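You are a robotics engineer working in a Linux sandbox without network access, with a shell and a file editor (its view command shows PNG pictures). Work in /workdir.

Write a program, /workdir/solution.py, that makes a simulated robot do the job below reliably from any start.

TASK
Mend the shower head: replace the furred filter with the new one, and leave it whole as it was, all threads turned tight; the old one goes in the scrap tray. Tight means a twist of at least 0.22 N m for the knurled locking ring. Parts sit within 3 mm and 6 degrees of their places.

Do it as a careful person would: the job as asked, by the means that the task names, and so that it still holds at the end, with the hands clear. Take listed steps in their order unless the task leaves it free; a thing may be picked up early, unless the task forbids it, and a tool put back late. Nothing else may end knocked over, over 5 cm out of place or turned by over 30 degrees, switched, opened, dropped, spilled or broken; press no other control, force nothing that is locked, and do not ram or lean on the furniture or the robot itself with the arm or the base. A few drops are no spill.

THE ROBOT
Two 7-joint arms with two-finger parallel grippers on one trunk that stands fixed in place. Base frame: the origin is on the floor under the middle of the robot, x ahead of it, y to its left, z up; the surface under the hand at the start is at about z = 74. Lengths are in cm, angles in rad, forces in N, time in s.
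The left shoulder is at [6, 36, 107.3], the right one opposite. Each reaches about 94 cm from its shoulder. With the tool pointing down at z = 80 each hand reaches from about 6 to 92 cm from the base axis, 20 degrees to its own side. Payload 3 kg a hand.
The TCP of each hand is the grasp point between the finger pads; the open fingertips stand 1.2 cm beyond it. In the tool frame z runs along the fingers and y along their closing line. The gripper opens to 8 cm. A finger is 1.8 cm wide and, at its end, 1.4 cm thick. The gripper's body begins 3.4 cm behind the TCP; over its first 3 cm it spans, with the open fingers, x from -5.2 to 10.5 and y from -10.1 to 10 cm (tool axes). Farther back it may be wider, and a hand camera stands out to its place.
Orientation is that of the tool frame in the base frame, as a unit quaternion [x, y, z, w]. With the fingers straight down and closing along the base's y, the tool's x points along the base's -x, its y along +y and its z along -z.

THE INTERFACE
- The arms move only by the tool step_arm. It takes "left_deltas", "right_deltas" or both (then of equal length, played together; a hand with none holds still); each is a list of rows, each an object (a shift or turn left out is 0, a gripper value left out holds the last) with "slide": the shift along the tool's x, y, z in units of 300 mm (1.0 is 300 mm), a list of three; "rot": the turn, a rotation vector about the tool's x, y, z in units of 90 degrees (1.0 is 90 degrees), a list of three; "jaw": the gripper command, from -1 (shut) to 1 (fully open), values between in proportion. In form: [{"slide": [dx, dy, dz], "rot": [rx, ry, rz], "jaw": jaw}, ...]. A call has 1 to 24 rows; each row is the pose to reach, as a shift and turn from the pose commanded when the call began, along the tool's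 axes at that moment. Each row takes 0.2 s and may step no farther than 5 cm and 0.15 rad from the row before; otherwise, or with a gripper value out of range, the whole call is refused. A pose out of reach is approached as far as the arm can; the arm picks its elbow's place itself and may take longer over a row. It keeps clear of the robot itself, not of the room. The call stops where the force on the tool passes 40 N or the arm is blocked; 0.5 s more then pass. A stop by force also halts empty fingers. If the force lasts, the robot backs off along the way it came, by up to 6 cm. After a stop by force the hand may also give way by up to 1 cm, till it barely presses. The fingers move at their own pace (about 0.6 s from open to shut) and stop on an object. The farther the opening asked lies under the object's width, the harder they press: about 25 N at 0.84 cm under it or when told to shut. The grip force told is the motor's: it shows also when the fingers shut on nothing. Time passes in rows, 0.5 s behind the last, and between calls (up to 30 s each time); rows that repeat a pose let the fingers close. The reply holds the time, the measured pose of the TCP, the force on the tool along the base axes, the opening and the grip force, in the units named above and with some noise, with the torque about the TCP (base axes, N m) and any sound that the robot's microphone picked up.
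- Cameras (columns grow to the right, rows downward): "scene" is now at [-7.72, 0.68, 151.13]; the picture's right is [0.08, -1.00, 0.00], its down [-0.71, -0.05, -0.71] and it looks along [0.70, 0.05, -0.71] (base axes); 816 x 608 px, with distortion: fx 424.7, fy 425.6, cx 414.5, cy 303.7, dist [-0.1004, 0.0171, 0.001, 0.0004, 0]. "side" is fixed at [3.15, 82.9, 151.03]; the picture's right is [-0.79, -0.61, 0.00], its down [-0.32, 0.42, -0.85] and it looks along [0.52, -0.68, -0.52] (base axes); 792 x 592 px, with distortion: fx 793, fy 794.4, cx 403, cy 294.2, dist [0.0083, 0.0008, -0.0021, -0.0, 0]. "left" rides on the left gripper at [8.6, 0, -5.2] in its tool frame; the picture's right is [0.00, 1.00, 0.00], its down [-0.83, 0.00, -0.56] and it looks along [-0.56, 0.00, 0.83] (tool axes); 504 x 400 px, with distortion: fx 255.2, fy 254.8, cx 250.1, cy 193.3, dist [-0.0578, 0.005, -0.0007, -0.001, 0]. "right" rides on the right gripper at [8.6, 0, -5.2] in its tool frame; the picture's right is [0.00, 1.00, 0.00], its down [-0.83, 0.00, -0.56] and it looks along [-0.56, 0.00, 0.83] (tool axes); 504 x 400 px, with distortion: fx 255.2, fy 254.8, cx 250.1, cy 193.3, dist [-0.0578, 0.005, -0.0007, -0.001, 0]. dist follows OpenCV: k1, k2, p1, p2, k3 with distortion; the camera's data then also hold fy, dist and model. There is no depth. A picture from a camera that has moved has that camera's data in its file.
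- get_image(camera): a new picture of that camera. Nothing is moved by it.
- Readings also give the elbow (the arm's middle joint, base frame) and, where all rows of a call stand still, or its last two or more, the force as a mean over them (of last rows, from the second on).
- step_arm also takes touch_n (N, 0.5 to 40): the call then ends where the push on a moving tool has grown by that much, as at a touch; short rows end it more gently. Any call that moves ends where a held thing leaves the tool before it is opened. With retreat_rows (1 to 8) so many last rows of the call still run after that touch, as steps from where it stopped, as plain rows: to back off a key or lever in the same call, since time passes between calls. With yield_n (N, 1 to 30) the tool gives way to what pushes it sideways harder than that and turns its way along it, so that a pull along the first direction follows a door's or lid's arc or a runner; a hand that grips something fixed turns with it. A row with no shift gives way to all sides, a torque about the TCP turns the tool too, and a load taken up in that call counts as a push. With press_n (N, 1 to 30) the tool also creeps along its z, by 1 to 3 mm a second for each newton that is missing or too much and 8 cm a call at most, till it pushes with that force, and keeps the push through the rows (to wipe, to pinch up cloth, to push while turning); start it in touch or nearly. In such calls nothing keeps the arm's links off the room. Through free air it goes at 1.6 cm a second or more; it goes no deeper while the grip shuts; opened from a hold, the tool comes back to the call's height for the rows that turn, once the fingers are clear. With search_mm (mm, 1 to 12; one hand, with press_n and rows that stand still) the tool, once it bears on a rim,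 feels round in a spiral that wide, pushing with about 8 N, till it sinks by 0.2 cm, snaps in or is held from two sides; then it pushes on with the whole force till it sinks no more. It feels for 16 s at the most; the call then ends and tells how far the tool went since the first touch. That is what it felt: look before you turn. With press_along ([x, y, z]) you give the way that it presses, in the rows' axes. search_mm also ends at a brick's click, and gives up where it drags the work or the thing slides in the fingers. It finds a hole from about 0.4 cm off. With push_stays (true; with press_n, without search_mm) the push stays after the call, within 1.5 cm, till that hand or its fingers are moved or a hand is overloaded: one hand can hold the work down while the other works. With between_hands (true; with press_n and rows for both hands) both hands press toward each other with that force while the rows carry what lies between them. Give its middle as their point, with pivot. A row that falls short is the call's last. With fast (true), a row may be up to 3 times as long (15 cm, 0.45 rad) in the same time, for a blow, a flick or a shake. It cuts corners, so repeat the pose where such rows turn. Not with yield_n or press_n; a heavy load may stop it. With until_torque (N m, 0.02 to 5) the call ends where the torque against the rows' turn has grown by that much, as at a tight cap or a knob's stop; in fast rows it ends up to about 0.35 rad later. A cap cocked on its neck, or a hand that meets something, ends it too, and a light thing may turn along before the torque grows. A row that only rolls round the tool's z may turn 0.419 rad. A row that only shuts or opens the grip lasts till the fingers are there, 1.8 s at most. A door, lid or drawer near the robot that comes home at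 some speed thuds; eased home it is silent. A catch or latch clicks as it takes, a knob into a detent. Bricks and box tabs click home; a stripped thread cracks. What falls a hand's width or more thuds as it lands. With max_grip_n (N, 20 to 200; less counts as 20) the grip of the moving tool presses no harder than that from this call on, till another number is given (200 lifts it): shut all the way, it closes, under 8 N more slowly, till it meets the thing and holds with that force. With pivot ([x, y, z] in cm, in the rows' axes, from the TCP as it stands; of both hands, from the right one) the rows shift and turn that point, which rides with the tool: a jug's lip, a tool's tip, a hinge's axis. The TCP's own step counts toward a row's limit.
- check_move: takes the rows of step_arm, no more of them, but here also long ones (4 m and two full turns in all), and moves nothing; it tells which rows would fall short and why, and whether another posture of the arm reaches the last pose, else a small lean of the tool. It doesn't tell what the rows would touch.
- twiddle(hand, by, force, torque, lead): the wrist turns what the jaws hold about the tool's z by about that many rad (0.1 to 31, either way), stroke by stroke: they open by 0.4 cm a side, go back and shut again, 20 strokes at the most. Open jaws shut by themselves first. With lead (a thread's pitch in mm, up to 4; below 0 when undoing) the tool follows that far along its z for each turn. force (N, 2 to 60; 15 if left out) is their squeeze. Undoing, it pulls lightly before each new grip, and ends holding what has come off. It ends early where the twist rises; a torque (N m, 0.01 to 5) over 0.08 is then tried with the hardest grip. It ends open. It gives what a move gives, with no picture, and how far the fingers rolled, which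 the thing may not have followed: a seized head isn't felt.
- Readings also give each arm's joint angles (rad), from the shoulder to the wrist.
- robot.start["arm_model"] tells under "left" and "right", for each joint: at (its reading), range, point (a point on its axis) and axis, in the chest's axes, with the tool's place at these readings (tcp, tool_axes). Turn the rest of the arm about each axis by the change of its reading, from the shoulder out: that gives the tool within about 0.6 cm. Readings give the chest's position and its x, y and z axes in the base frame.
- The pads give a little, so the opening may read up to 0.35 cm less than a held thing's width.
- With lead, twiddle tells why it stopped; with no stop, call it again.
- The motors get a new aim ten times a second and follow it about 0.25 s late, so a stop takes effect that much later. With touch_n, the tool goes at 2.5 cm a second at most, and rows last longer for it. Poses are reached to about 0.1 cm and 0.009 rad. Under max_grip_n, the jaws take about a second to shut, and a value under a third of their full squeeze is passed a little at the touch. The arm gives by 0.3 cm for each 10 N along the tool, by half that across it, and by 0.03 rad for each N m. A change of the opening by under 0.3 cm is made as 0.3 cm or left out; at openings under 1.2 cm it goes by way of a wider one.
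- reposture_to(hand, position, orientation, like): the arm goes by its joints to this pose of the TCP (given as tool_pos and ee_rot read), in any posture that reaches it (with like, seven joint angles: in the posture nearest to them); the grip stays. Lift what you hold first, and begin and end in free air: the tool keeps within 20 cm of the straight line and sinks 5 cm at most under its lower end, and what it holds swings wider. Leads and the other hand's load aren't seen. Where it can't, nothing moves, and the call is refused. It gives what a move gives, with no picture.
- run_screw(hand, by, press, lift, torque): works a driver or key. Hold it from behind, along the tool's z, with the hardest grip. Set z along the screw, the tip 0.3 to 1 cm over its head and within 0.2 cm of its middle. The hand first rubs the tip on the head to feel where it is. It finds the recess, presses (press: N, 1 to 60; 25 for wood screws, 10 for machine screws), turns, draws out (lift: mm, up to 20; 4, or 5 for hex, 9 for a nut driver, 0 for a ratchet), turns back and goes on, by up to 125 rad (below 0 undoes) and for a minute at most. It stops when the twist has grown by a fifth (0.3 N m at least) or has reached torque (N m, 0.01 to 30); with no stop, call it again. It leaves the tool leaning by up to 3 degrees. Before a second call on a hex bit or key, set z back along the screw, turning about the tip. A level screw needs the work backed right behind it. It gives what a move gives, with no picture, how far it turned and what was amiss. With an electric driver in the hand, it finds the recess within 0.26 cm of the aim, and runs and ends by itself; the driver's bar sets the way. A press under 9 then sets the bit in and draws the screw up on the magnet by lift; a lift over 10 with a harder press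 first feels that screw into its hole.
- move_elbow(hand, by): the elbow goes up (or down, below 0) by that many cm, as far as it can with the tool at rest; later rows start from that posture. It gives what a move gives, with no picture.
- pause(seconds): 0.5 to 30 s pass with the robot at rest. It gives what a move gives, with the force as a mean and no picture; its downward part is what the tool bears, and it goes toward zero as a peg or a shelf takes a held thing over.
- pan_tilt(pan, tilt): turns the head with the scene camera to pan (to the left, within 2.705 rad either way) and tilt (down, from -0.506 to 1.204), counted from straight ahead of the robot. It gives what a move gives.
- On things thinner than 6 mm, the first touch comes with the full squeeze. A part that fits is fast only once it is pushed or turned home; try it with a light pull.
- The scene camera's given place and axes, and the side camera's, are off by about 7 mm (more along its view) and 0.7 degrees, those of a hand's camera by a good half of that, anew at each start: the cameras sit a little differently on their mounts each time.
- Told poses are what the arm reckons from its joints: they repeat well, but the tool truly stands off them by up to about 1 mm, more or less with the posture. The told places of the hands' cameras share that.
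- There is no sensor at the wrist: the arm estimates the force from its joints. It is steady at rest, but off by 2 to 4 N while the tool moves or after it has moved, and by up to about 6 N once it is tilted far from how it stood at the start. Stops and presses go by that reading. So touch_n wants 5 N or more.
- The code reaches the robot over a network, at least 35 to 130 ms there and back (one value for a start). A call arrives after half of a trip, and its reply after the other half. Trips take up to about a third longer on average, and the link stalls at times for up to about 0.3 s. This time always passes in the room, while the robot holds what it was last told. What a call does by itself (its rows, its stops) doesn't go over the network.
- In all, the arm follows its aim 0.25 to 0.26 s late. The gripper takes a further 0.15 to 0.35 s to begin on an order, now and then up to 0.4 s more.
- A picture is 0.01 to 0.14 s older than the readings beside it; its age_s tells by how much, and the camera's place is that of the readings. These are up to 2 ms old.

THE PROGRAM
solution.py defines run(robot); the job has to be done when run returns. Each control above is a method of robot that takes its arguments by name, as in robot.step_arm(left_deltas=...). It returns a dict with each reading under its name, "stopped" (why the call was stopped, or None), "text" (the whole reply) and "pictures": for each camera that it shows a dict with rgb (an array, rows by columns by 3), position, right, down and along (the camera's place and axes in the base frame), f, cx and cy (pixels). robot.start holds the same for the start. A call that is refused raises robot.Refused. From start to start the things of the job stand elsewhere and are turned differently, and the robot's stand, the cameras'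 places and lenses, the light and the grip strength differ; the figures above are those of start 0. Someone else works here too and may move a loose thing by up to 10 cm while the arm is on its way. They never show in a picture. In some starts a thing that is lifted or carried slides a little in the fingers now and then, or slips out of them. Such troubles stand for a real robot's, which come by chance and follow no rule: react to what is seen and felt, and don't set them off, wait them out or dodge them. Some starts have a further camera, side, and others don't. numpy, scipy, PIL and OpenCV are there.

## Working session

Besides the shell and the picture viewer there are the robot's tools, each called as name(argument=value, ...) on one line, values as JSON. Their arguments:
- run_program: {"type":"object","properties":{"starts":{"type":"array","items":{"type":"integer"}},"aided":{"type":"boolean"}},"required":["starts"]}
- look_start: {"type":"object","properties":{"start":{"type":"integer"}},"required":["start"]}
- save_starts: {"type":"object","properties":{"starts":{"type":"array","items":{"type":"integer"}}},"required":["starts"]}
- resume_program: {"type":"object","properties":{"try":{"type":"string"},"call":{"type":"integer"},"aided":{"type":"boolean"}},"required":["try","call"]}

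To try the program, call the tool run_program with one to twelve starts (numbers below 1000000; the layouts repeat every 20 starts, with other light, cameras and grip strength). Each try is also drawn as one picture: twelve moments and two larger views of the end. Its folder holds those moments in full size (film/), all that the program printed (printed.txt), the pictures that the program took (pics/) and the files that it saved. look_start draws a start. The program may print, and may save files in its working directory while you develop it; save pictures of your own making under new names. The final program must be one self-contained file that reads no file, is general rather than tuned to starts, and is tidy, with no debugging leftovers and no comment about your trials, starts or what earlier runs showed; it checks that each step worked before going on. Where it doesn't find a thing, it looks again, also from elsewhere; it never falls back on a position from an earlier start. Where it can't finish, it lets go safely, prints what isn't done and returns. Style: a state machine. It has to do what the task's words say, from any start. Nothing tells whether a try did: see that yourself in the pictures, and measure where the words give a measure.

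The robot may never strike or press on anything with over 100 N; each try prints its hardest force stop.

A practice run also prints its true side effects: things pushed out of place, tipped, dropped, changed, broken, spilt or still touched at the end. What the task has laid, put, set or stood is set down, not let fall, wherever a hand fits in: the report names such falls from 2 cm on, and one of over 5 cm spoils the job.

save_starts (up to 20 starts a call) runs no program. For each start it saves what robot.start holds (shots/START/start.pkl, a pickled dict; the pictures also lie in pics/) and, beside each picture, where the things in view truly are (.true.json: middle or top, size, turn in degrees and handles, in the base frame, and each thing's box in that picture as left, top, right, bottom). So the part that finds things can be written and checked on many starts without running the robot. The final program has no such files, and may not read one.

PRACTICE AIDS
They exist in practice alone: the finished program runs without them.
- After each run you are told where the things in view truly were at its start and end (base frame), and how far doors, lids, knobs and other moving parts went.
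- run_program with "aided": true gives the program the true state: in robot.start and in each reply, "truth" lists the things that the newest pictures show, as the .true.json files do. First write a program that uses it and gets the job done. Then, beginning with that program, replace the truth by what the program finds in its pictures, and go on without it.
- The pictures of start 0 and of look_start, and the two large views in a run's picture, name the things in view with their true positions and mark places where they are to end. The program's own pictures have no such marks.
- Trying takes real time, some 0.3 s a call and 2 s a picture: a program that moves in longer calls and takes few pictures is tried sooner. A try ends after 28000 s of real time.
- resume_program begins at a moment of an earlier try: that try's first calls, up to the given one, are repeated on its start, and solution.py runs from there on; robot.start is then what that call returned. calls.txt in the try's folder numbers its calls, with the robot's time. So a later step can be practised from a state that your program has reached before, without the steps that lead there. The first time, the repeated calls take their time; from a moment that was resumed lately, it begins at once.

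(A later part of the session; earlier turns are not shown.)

View /workdir/dev/scenes0.png

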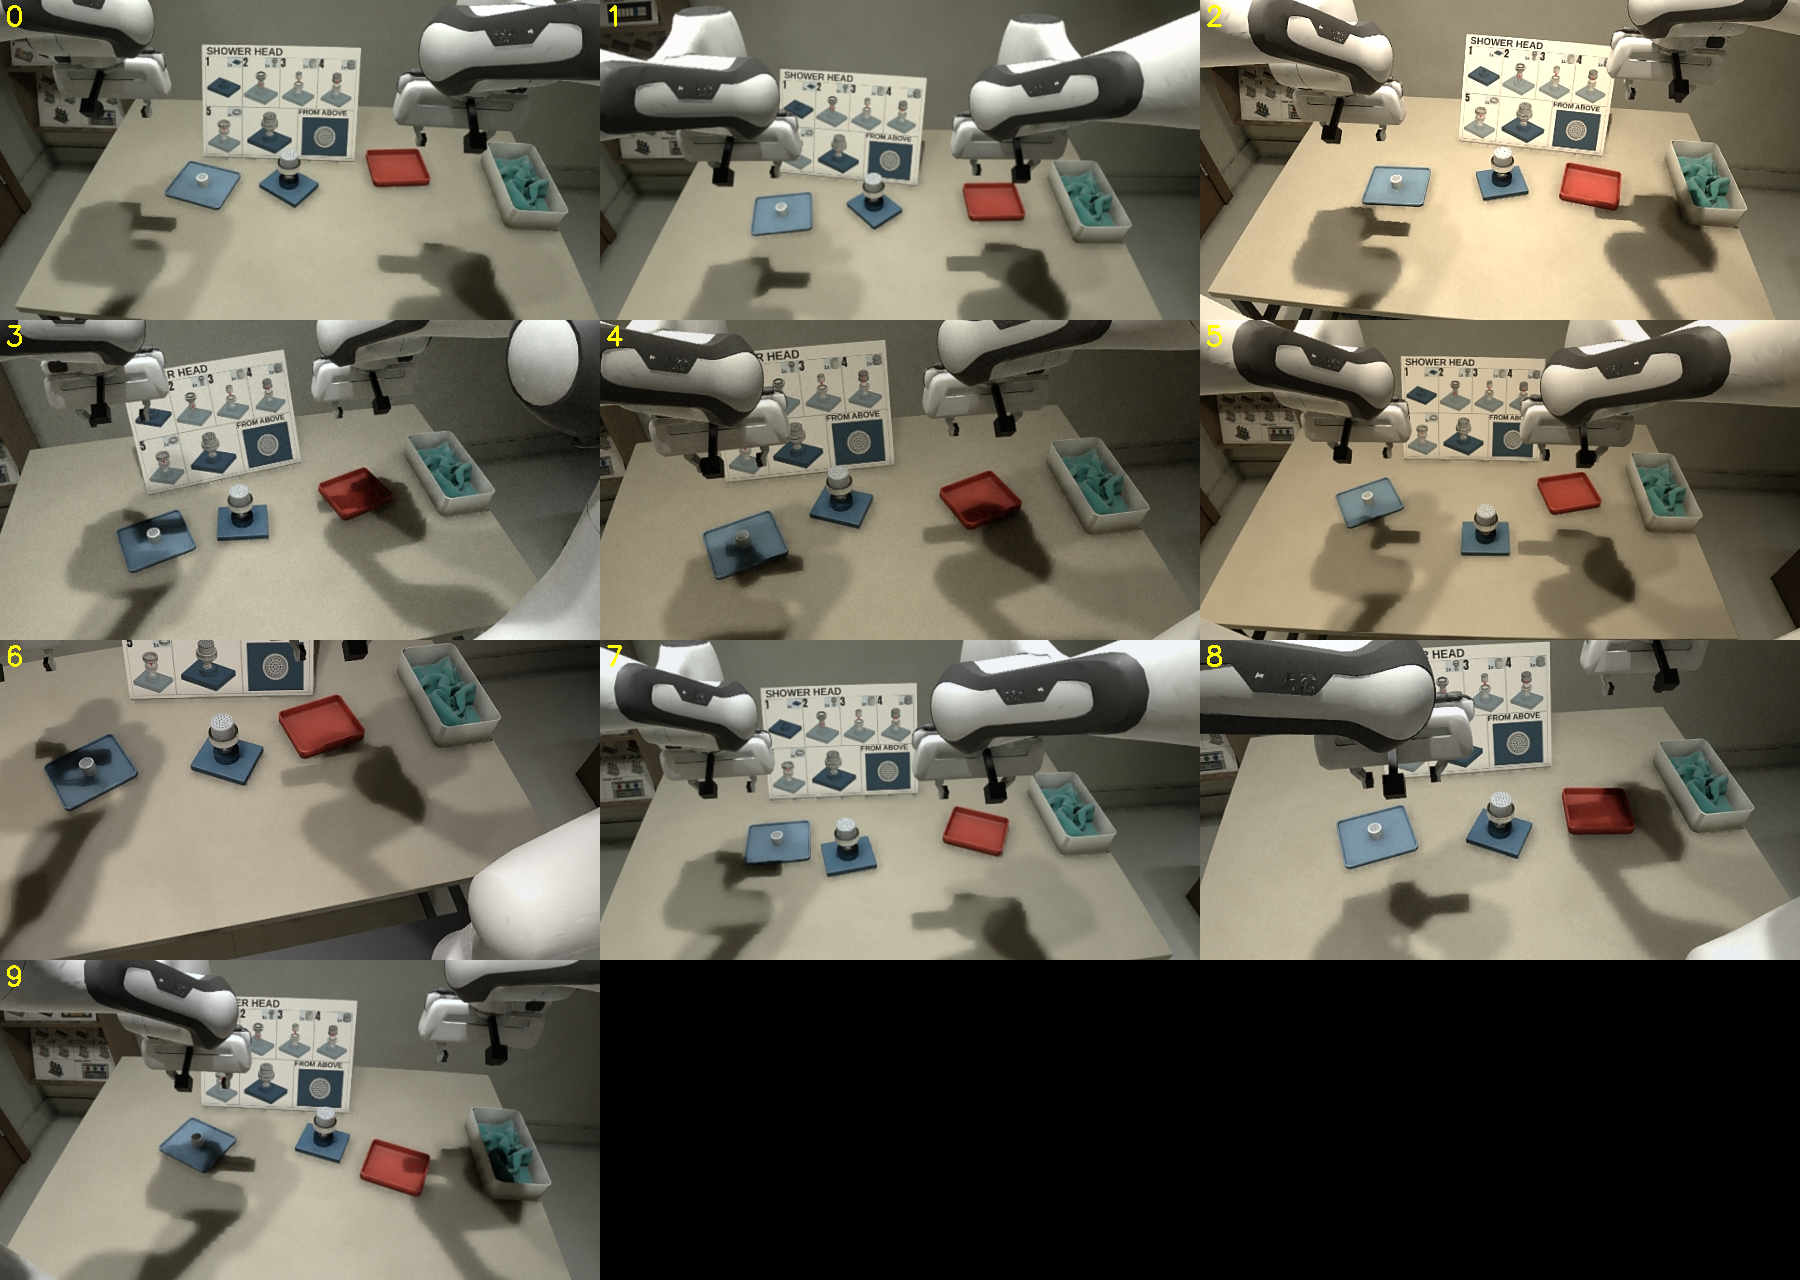

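View /workdir/dev/scenes1.png

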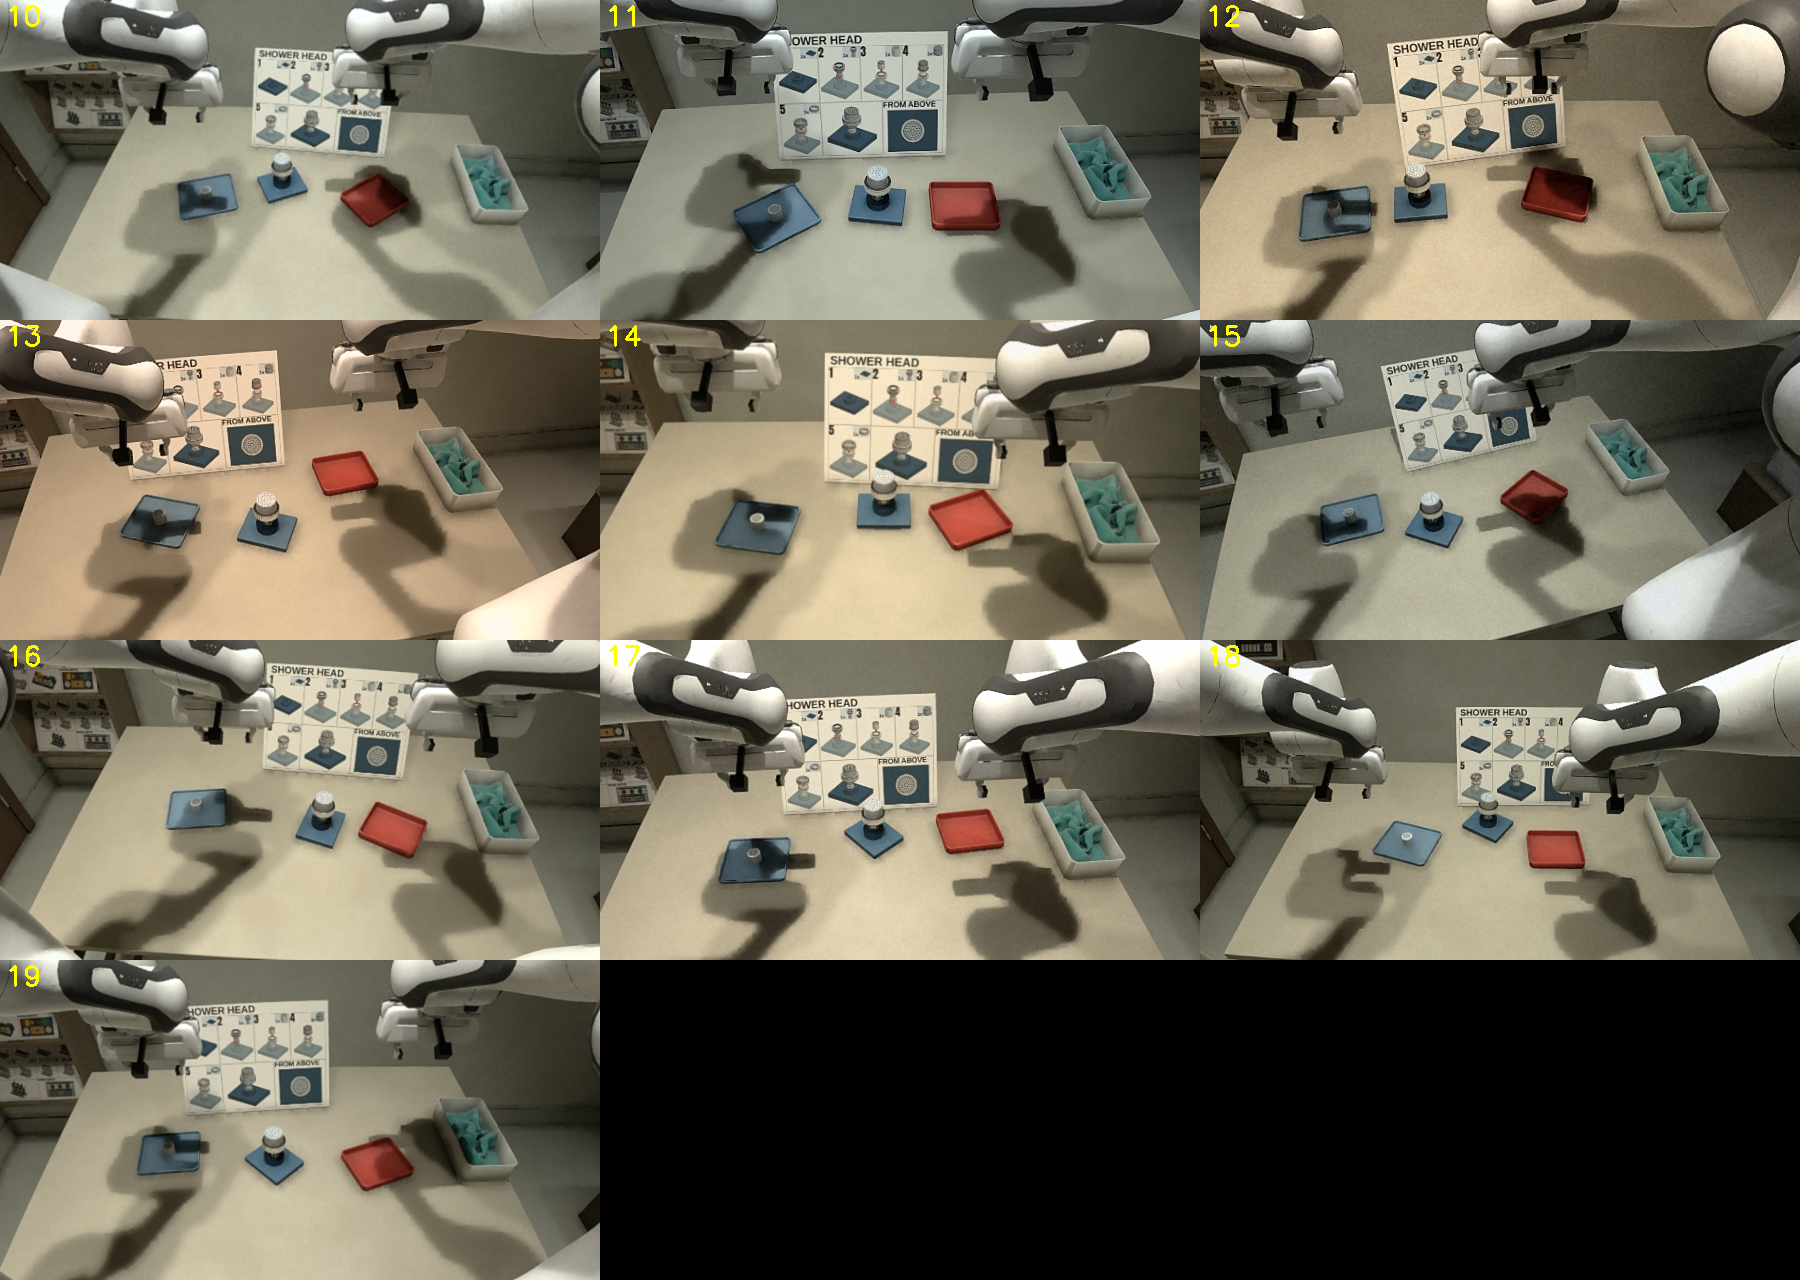

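View /workdir/dev/a.png

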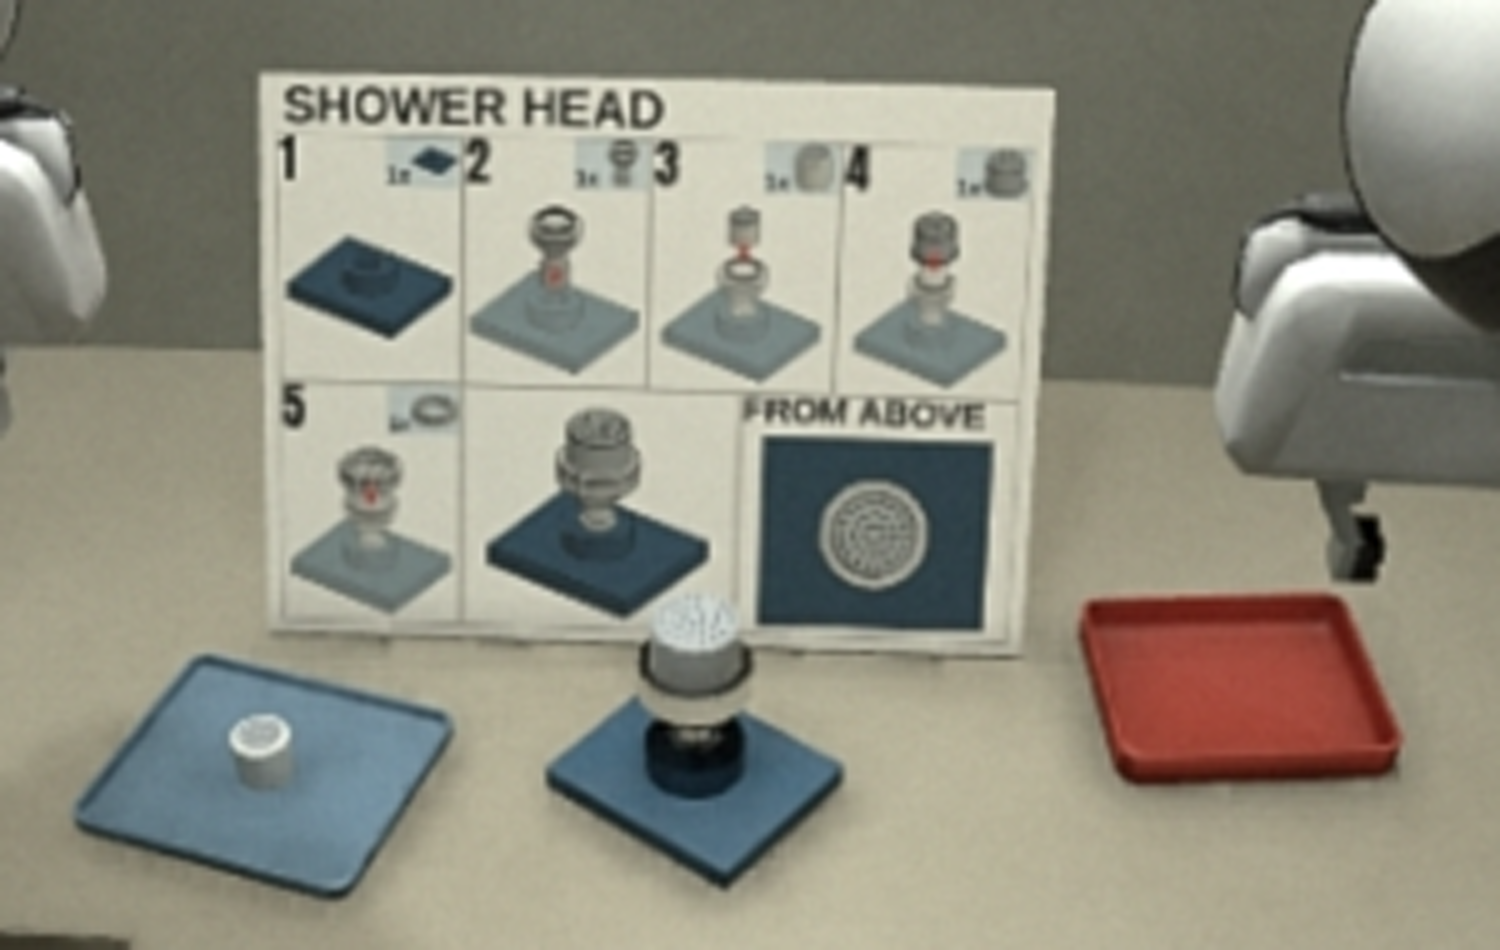

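View /workdir/dev/b.png

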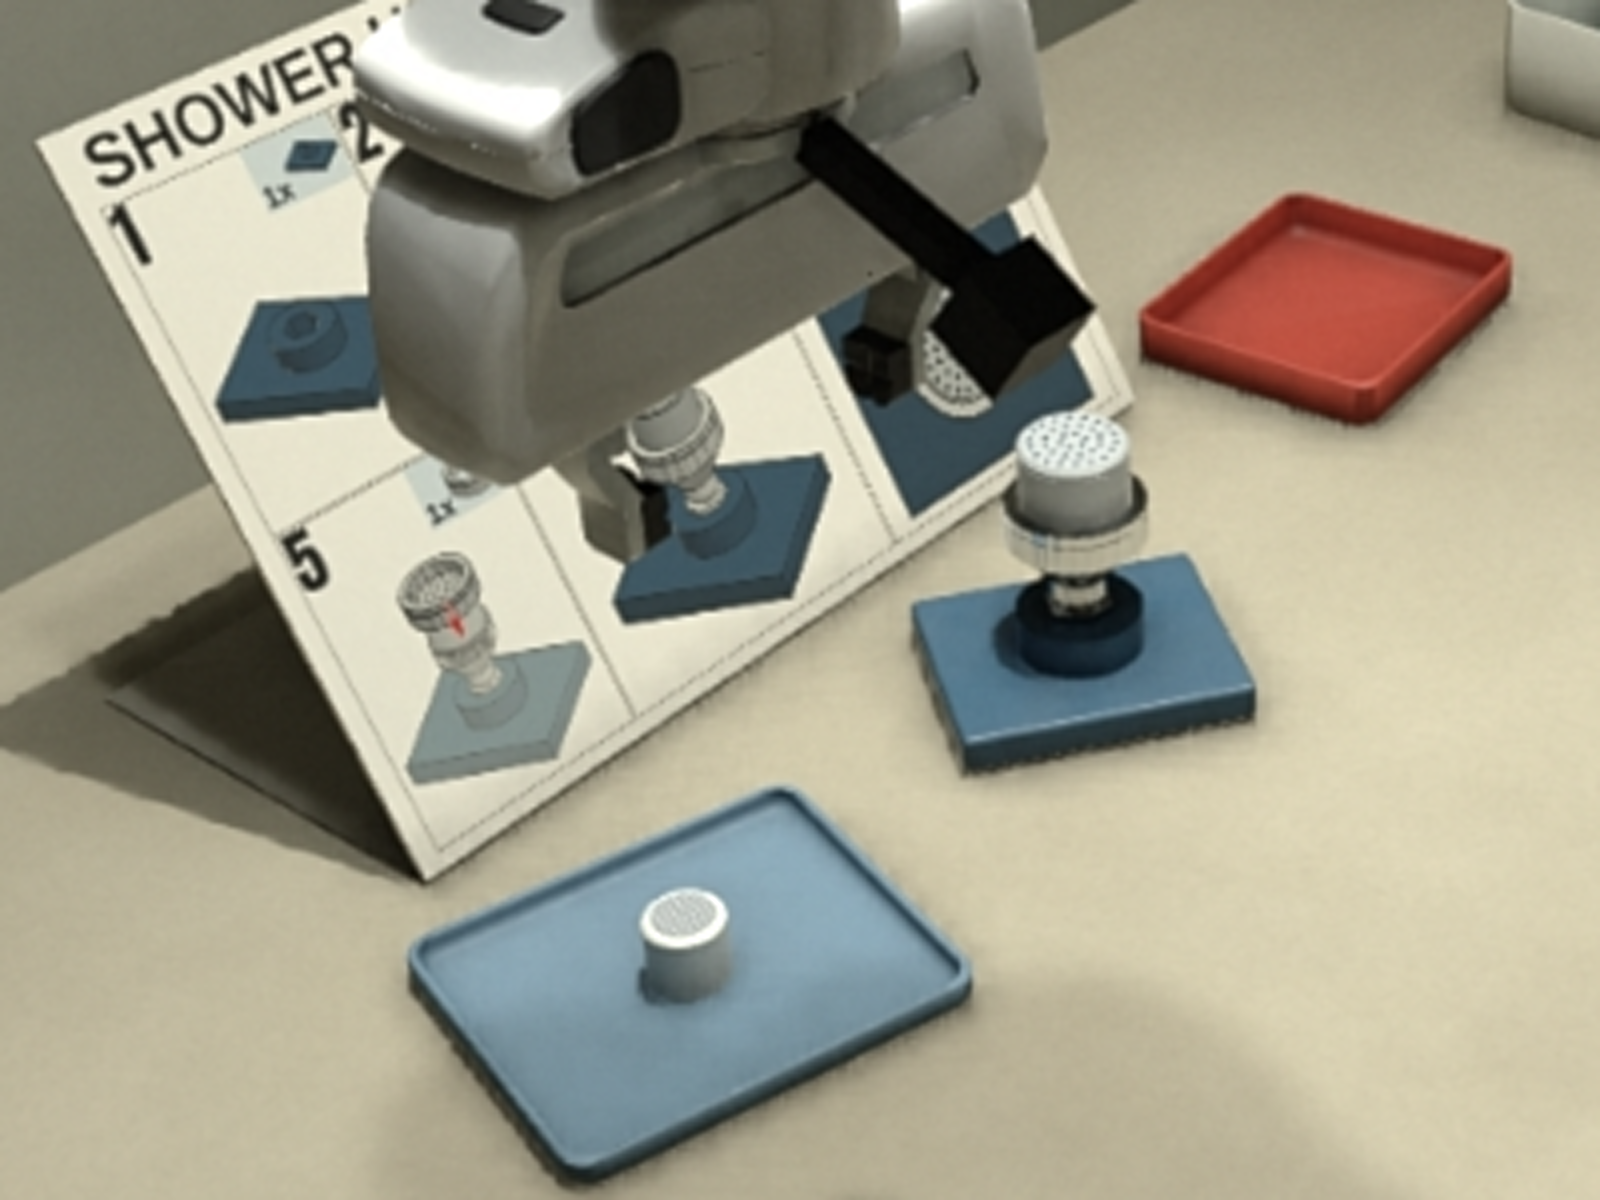

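```bash
cd /workdir; cat > dev/lib0.py <<'E'
import numpy as np, cv2, pickle, json
from scipy.spatial.transform import Rotation as Rot

def down(yaw=0.0):
    return Rot.from_euler('z',yaw).as_matrix()@np.diag([-1.,1.,-1.])

class Arm:
    def __init__(s,robot,side):
        s.r=robot; s.side=side; s.last=robot.start; s.read(robot.start); s.n=0; s.shots=[]
    def read(s,rep):
        k=s.side
        s.last=rep
        if k+'_tool_pos' not in rep: return rep
        s.pos=np.array(rep[k+'_tool_pos'],float); s.R=Rot.from_quat(rep[k+'_ee_rot']).as_matrix()
        s.force=np.array(rep[k+'_ft_force']); s.mom=np.array(rep[k+'_moment']); s.width=rep[k+'_gripper_width']; s.grip=rep[k+'_finger_force']
        s.q=rep[k+'_joint angles']
        return rep
    def say(s,tag):
        e=Rot.from_matrix(s.R@down().T).as_rotvec()
        print(tag,'t',s.last.get('t'),'pos',s.pos,'rv',e.round(3),'F',s.force,'M',s.mom,'w',s.width,'g',s.grip,'stop',s.last.get('stopped'))
    def extra(s):
        keys=('t:','left_','right_','chest','head pan')
        print('   >>',' | '.join(l for l in s.last['text'].split('\n') if not l.startswith(keys)))
    def step(s,rows,**kw):
        return s.read(s.r.step_arm(**{s.side+'_deltas':rows},**kw))
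    def go(s,pos=None,R=None,step=4.0,turn=0.13,jaw=None,hold=0,**kw):
        pos=s.pos.copy() if pos is None else np.array(pos,float); R=s.R if R is None else R
        while True:
            d=s.R.T@(pos-s.pos); rv=Rot.from_matrix(s.R.T@R).as_rotvec()
            n=max(1,int(np.ceil(max(np.linalg.norm(d)/step,np.linalg.norm(rv)/turn))))
            m=min(n,24-hold)
            rows=[dict(slide=list(d*(i+1)/n/30),rot=list(rv*(i+1)/n/(np.pi/2))) for i in range(m)]
            rows+= [dict(rows[-1]) for _ in range(hold)]
            if jaw is not None:
                for r in rows: r['jaw']=jaw
            rep=s.step(rows,**kw)
            if m==n or rep['stopped']: return rep
    def jaw(s,w,**kw):
        return s.step([dict(jaw=float(np.clip(w/4-1,-1,1)))],**kw)
    def shot(s,tag,cam=None):
        rep=s.r.get_image(camera=cam or s.side)
        s.read(rep)
        p=rep['pictures'][cam or s.side]
        d=dict(p); d['pos']=s.pos.copy(); d['R']=s.R.copy(); d['truth']=rep.get('truth'); d['width']=s.width
        pickle.dump(d,open(f'{tag}.pkl','wb'))
        return rep
def thing(rep,name):
    for t in rep.get('truth',[]):
        if t['name']==name: return t
def show(rep):
    for t in rep.get('truth',[]):
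        if 'tray' in t['name'] or 'towel' in t['name'] or 'tub' in t['name'] or 'sheet' in t['name']: continue
        print('      ',t['name'],t.get('centre'),t.get('yaw'),t.get('tilt'),t.get('foot_top_z'))
E
cat > dev/x1.py <<'E'
def run(robot):
    print(type(robot.start['truth']), robot.start['truth'])
    L=Arm(robot,'left'); Rr=Arm(robot,'right')
    c=np.array(thing(robot.start,'spray face')['centre'])
    Rr.go([45,-40,108],down(0))
    print(Rr.last['text']); print(Rr.last.keys()); print(Rr.last['pictures'].keys())
    L.go([c[0],c[1],100],down(0)); L.say('above')
    L.shot('a100'); print(L.last['text'])
    L.go([c[0],c[1],92],down(0)); L.say('92'); L.shot('a92')
    L.go([c[0],c[1],88],down(0)); L.say('88'); L.shot('a88')
    L.go([c[0],c[1],82.6],down(0),step=1.5); L.say('82.6'); L.shot('a82')
    L.shot('s82','side')
    L.jaw(0,max_grip_n=30); L.say('grip'); L.extra(); L.shot('g82')
    L.read(robot.twiddle(hand='left',by=-3.0,force=25,lead=-2.0)); L.say('tw'); L.extra()
    show(L.shot('tw1'))
    L.shot('s_tw1','side')
E
cat dev/lib0.py dev/x1.py > solution.py
```

```text
(no output)
```

run_program(starts=[1], aided=true)

```text
start 1: the program ran to its end; ended at 30 s after 15 calls; force stops 0; side effects: none; picture: runs/002_start1/film.png
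truly, at the start (base frame, cm): shower head holder middle [68.8, 4.0, 75.8], turned -139.0 degrees; shower head body middle [68.8, 4.0, 79.2], turned -139.0 degrees; new filter middle [66.8, 28.7, 75.8], turned -82.0 degrees; spray face middle [68.8, 4.0, 83.7], turned -139.0 degrees; knurled locking ring middle [68.8, 4.0, 81.9], turned -139.0 degrees; scrap tray top [70.7, -28.5, 74.4], turned -89.0 degrees; scrap tray middle [70.7, -28.5, 75.2], turned -89.0 degrees; spares tray middle [66.8, 28.7, 74.6], turned -82.0 degrees
truly, at the end (base frame, cm): shower head holder middle [68.8, 4.0, 75.8], turned -139.0 degrees; shower head body middle [68.8, 4.0, 79.2], turned -136.0 degrees; new filter middle [66.8, 28.7, 75.8], turned -82.0 degrees; spray face middle [68.8, 4.0, 83.7], turned -136.0 degrees; knurled locking ring middle [68.8, 4.0, 82.0], turned 34.0 degrees; scrap tray top [70.7, -28.5, 74.4], turned -89.0 degrees; shower head leaflet middle [90.7, 11.3, 87.3], turned -98.0 degrees; spares tray middle [66.8, 28.7, 74.6], turned -82.0 degrees; scrap tray middle [70.7, -28.5, 75.2], turned -89.0 degrees; guest towel middle [69.4, -53.5, 76.4], its own corners [[57.7, -49.5, 74.7], [59.3, -59.9, 74.7], [80.0, -59.9, 76.5], [81.9, -47.6, 78.9]], 26% lying open; laundry tub middle [69.5, -53.7, 77.2], turned -90.0 degrees
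t: 2.4
left_tool_pos: [46.05, 24.93, 106.82]
left_ee_rot: [0.001, 1.0, 0.0, -0.001]
left_ft_force: [-1.8, 0.6, -0.3]
left_moment: [-0.1, -0.29, -0.13]
left_gripper_width: 8.0
left_finger_force: 0.0
left_joint angles: [0.108, -0.401, 0.152, 2.491, 0.07, 1.051, 0.213]
left_elbow: [1.11, 35.3, 139.6]
right_tool_pos: [45.06, -39.91, 108.01]
right_ee_rot: [0.001, 1.0, 0.0, 0.0]
right_ft_force: [0.1, 0.7, 0.2]
right_moment: [-0.09, 0.25, -0.17]
right_gripper_width: 8.0
right_finger_force: 0.0
right_joint angles: [0.03, -0.489, -0.119, 2.534, -0.063, 1.093, -0.045]
right_elbow: [-1.6, -37.18, 139.01]
right joints allow a turn about the tool's z of: [3.142, -4.363]
chest position: [-0.01, 0.01, 107.29]
chest axes: [[1.0, 0.0, 0.0], [0.0, 1.0, 0.0], [0.0, 0.0, 1.0]]
head pan, tilt: [0.01, 0.768]
dict_keys(['stopped', 'text', 't', 'left_tool_pos', 'left_ee_rot', 'left_ft_force', 'left_moment', 'left_gripper_width', 'left_finger_force', 'left_joint angles', 'left_elbow', 'right_tool_pos', 'right_ee_rot', 'right_ft_force', 'right_moment', 'right_gripper_width', 'right_finger_force', 'right_joint angles', 'right_elbow', "right joints allow a turn about the tool's z of", 'chest position', 'chest axes', 'head pan, tilt', 'truth', 'pictures'])
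dict_keys([])
above t 4.6 pos [ 68.86   4.04 100.05] rv [0.002 0.006 0.   ] F [-2.   0.1  0.3] M [-0.12 -0.3  -0.22] w 8.0 g 0.0 stop None
taken
92 t 5.9 pos [68.78  4.   91.99] rv [ 0.002 -0.006  0.   ] F [-0.8  1.   0.9] M [-0.2  -0.27 -0.1 ] w 8.0 g 0.0 stop None
88 t 7.0 pos [68.83  3.97 88.02] rv [-0.008  0.004  0.   ] F [-0.4  0.8  0.5] M [-0.12 -0.27 -0.24] w 8.0 g 0.0 stop None
82.6 t 8.5 pos [68.86  4.09 82.66] rv [ 0.    -0.006  0.   ] F [-0.8  0.2  0.9] M [-0.26 -0.35 -0.32] w 8.0 g 0.1 stop None
grip t 10.3 pos [68.84  4.07 82.62] rv [ 0.002 -0.006  0.   ] F [-0.5 -0.1  0.6] M [-0.27 -0.29 -0.22] w 5.62 g 28.1 stop None
   >> left joints allow a turn about the tool's z of: [4.538, -1.92]
tw t 30.2 pos [68.69  3.98 82.78] rv [0.012 0.002 0.913] F [-1.1  0.9  0.2] M [-0.29 -0.25 -0.2 ] w 7.12 g 0.1 stop None
   >> fingers rolled: -3.002 | strokes: 3
       shower head holder [68.8, 4.0, 75.8] -139.0 0 [74.0, 77.6]
       shower head body [68.8, 4.0, 79.2] -136.0 0 [75.8, 82.6]
       new filter [66.8, 28.7, 75.8] -82.0 0 [74.4, 77.2]
       spray face [68.8, 4.0, 83.7] -136.0 0 [82.0, 85.4]
       knurled locking ring [68.8, 4.0, 82.0] 34.0 0 [81.2, 82.9]
       shower head leaflet [90.7, 11.3, 87.3] -98.0 0 [74.0, 100.5]
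```

```bash
cd /workdir; ls -R runs/002_start1; cat runs/002_start1/calls.txt; head -c 1500 runs/002_start1/printed.txt; cat > dev/mont.py <<'E'
import sys,pickle,cv2,numpy as np
def load(f):
    if f.endswith('.pkl'): return pickle.load(open(f,'rb'))['rgb'][:,:,::-1].copy()
    return cv2.imread(f)
def mont(files,cols=2,scale=1.6,crop=None,out='dev/a.png'):
    ims=[]
    for f in files:
        im=load(f)
        if crop: im=im[crop[1]:crop[3],crop[0]:crop[2]]
        if ims: im=cv2.resize(im,ims[0].shape[1::-1],interpolation=cv2.INTER_CUBIC)
        else: im=cv2.resize(im,None,fx=scale,fy=scale,interpolation=cv2.INTER_CUBIC)
        cv2.putText(im,f.split('runs/')[-1],(4,16),0,0.5,(0,255,255),1)
        ims.append(im)
    while len(ims)%cols: ims.append(np.zeros_like(ims[0]))
    cv2.imwrite(out,np.vstack([np.hstack(ims[i:i+cols]) for i in range(0,len(ims),cols)]))
if __name__=='__main__':
    import argparse
    a=argparse.ArgumentParser(); a.add_argument('f',nargs='+'); a.add_argument('-c',type=int,default=2); a.add_argument('-s',type=float,default=1.6); a.add_argument('-x',default=None); a.add_argument('-o',default='dev/a.png')
    a=a.parse_args(); mont(a.f,a.c,a.s,[int(v) for v in a.x.split(',')] if a.x else None,a.o)
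E
```

```text
runs/002_start1:
a100.pkl
a82.pkl
a88.pkl
a92.pkl
calls.txt
film
film.png
g82.pkl
pics
printed.txt
s82.pkl
s_tw1.pkl
solution.py
tw1.pkl

runs/002_start1/film:
00_0s.png
01_0s.png
02_6s.png
03_6s.png
04_6s.png
05_6s.png
06_30s.png
07_30s.png
08_30s.png
09_30s.png
10_30s.png
11_30s.png

runs/002_start1/pics:
000_left.json
000_left.png
000_right.json
000_right.png
000_scene.json
000_scene.png
000_side.json
000_side.png
003_left.json
003_left.png
006_left.json
006_left.png
008_left.json
008_left.png
010_left.json
010_left.png
011_side.json
011_side.png
013_left.json
013_left.png
016_left.json
016_left.png
017_side.json
017_side.png
1 2.4 s step_arm
2 4.6 s step_arm
3 4.7 s get_image
4 5.9 s step_arm
5 6.0 s get_image
6 7.0 s step_arm
7 7.1 s get_image
8 8.5 s step_arm
9 8.6 s get_image
10 8.7 s get_image
11 10.3 s step_arm
12 10.4 s get_image
13 30.2 s twiddle
14 30.3 s get_image
15 30.4 s get_image
<class 'list'> [{'name': 'shower head holder', 'centre': [68.8, 4.0, 75.8], 'size': [12.0, 10.0, 3.6], 'yaw': -139.0, 'tilt': 0, 'foot_top_z': [74.0, 77.6]}, {'name': 'shower head body', 'centre': [68.8, 4.0, 79.2], 'size': [4.9, 4.9, 6.8], 'yaw': -139.0, 'tilt': 0, 'foot_top_z': [75.8, 82.6]}, {'name': 'new filter', 'centre': [66.8, 28.7, 75.8], 'size': [3.0, 3.0, 2.8], 'yaw': -82.0, 'tilt': 0, 'foot_top_z': [74.4, 77.2]}, {'name': 'spray face', 'centre': [68.8, 4.0, 83.7], 'size': [4.9, 4.9, 3.4], 'yaw': -139.0, 'tilt': 0, 'foot_top_z': [82.0, 85.4]}, {'name': 'knurled locking ring', 'centre': [68.8, 4.0, 81.9], 'size': [5.8, 5.8, 1.7], 'yaw': -139.0, 'tilt': 0, 'foot_top_z': [81.1, 82.8]}, {'name': 'scrap tray', 'top': [70.7, -28.5, 74.4], 'size': [14.2, 12.2], 'yaw': -89.0}, {'name': 'scrap tray', 'centre': [70.7, -28.5, 75.2], 'size': [15.0, 13.0, 2.5], 'yaw':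 -89.0, 'tilt': 0, 'foot_top_z': [74.0, 76.5]}, {'name': 'spares tray', 'centre': [66.8, 28.7, 74.6], 'size': [16.0, 14.0, 1.2], 'yaw': -82.0, 'tilt': 0, 'foot_top_z': [74.0, 75.2]}]
t: 2.4
left_tool_pos: [46.05, 24.93, 106.82]
left_ee_rot: [0.001, 1.0, 0.0, -0.001]
left_ft_force: [-1.8, 0.6, -0.3]
left_moment: [-0.1, -0.29, -0.13]
left_gripper_width: 8.0
left_finger_force: 0.0
left_joint angles: [0.108, -0.401, 0.152, 2.491, 0.07, 1.051, 0.213]
left_elbow: [1.11, 35.3, 139.6]
right_tool_pos: [45.06, -39.91, 108.01]
right_ee_rot: [0.001, 1.0, 0.0, 0.0]
right_ft_force: [0.1, 0.7, 0.2]
right_moment: [-0.09, 0.25, -0.1
```

View /workdir/runs/002_start1/film.png

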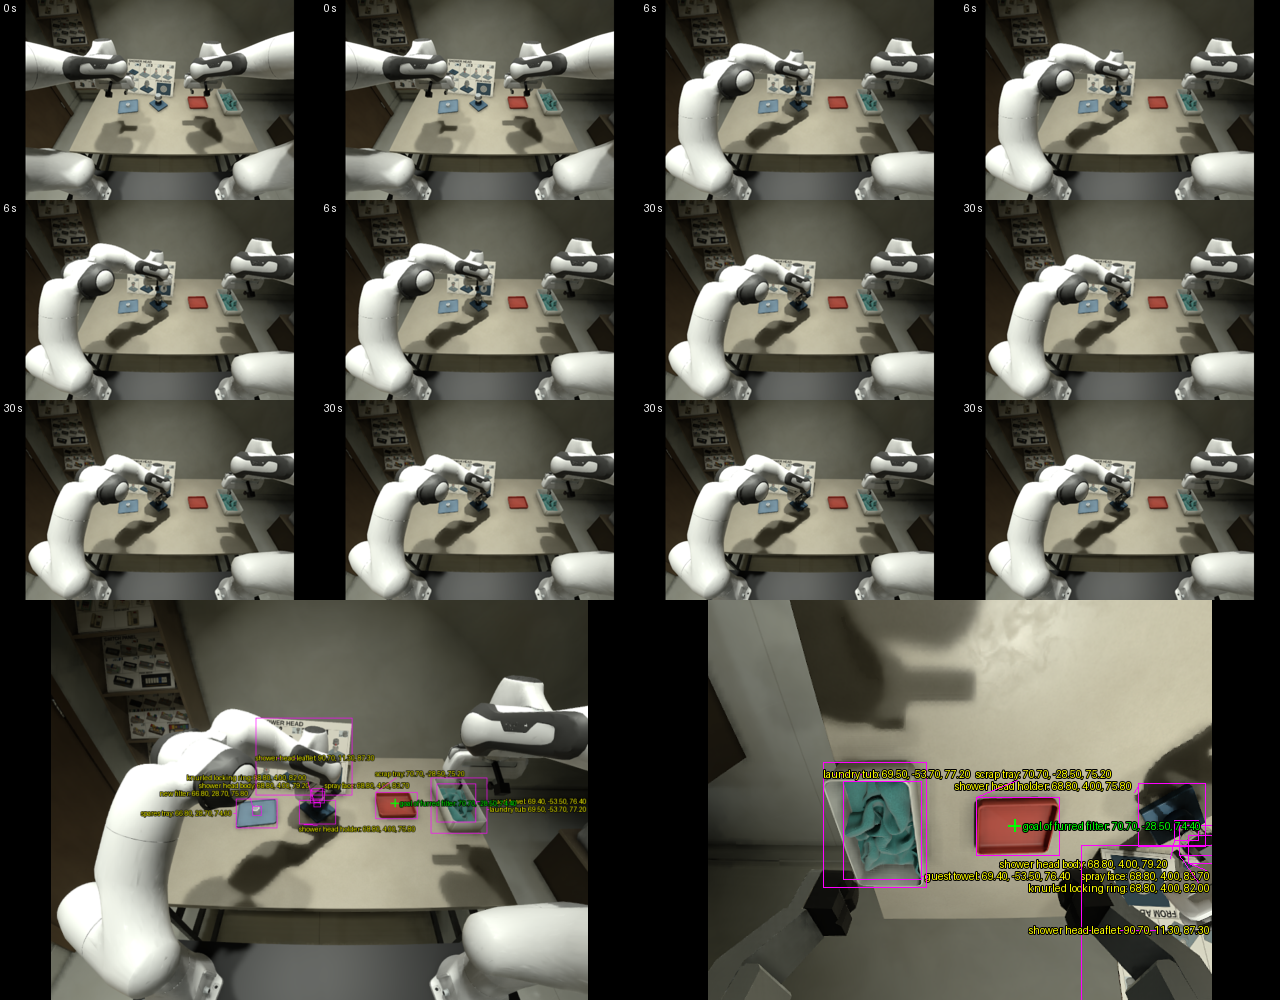

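```bash
cd /workdir; R=runs/002_start1; python3 dev/mont.py $R/a100.pkl $R/a92.pkl $R/a88.pkl $R/a82.pkl $R/g82.pkl $R/tw1.pkl -s 1.7; python3 dev/mont.py $R/s82.pkl $R/s_tw1.pkl -o dev/b.png -s 1.1
```

```text
(no output)
```

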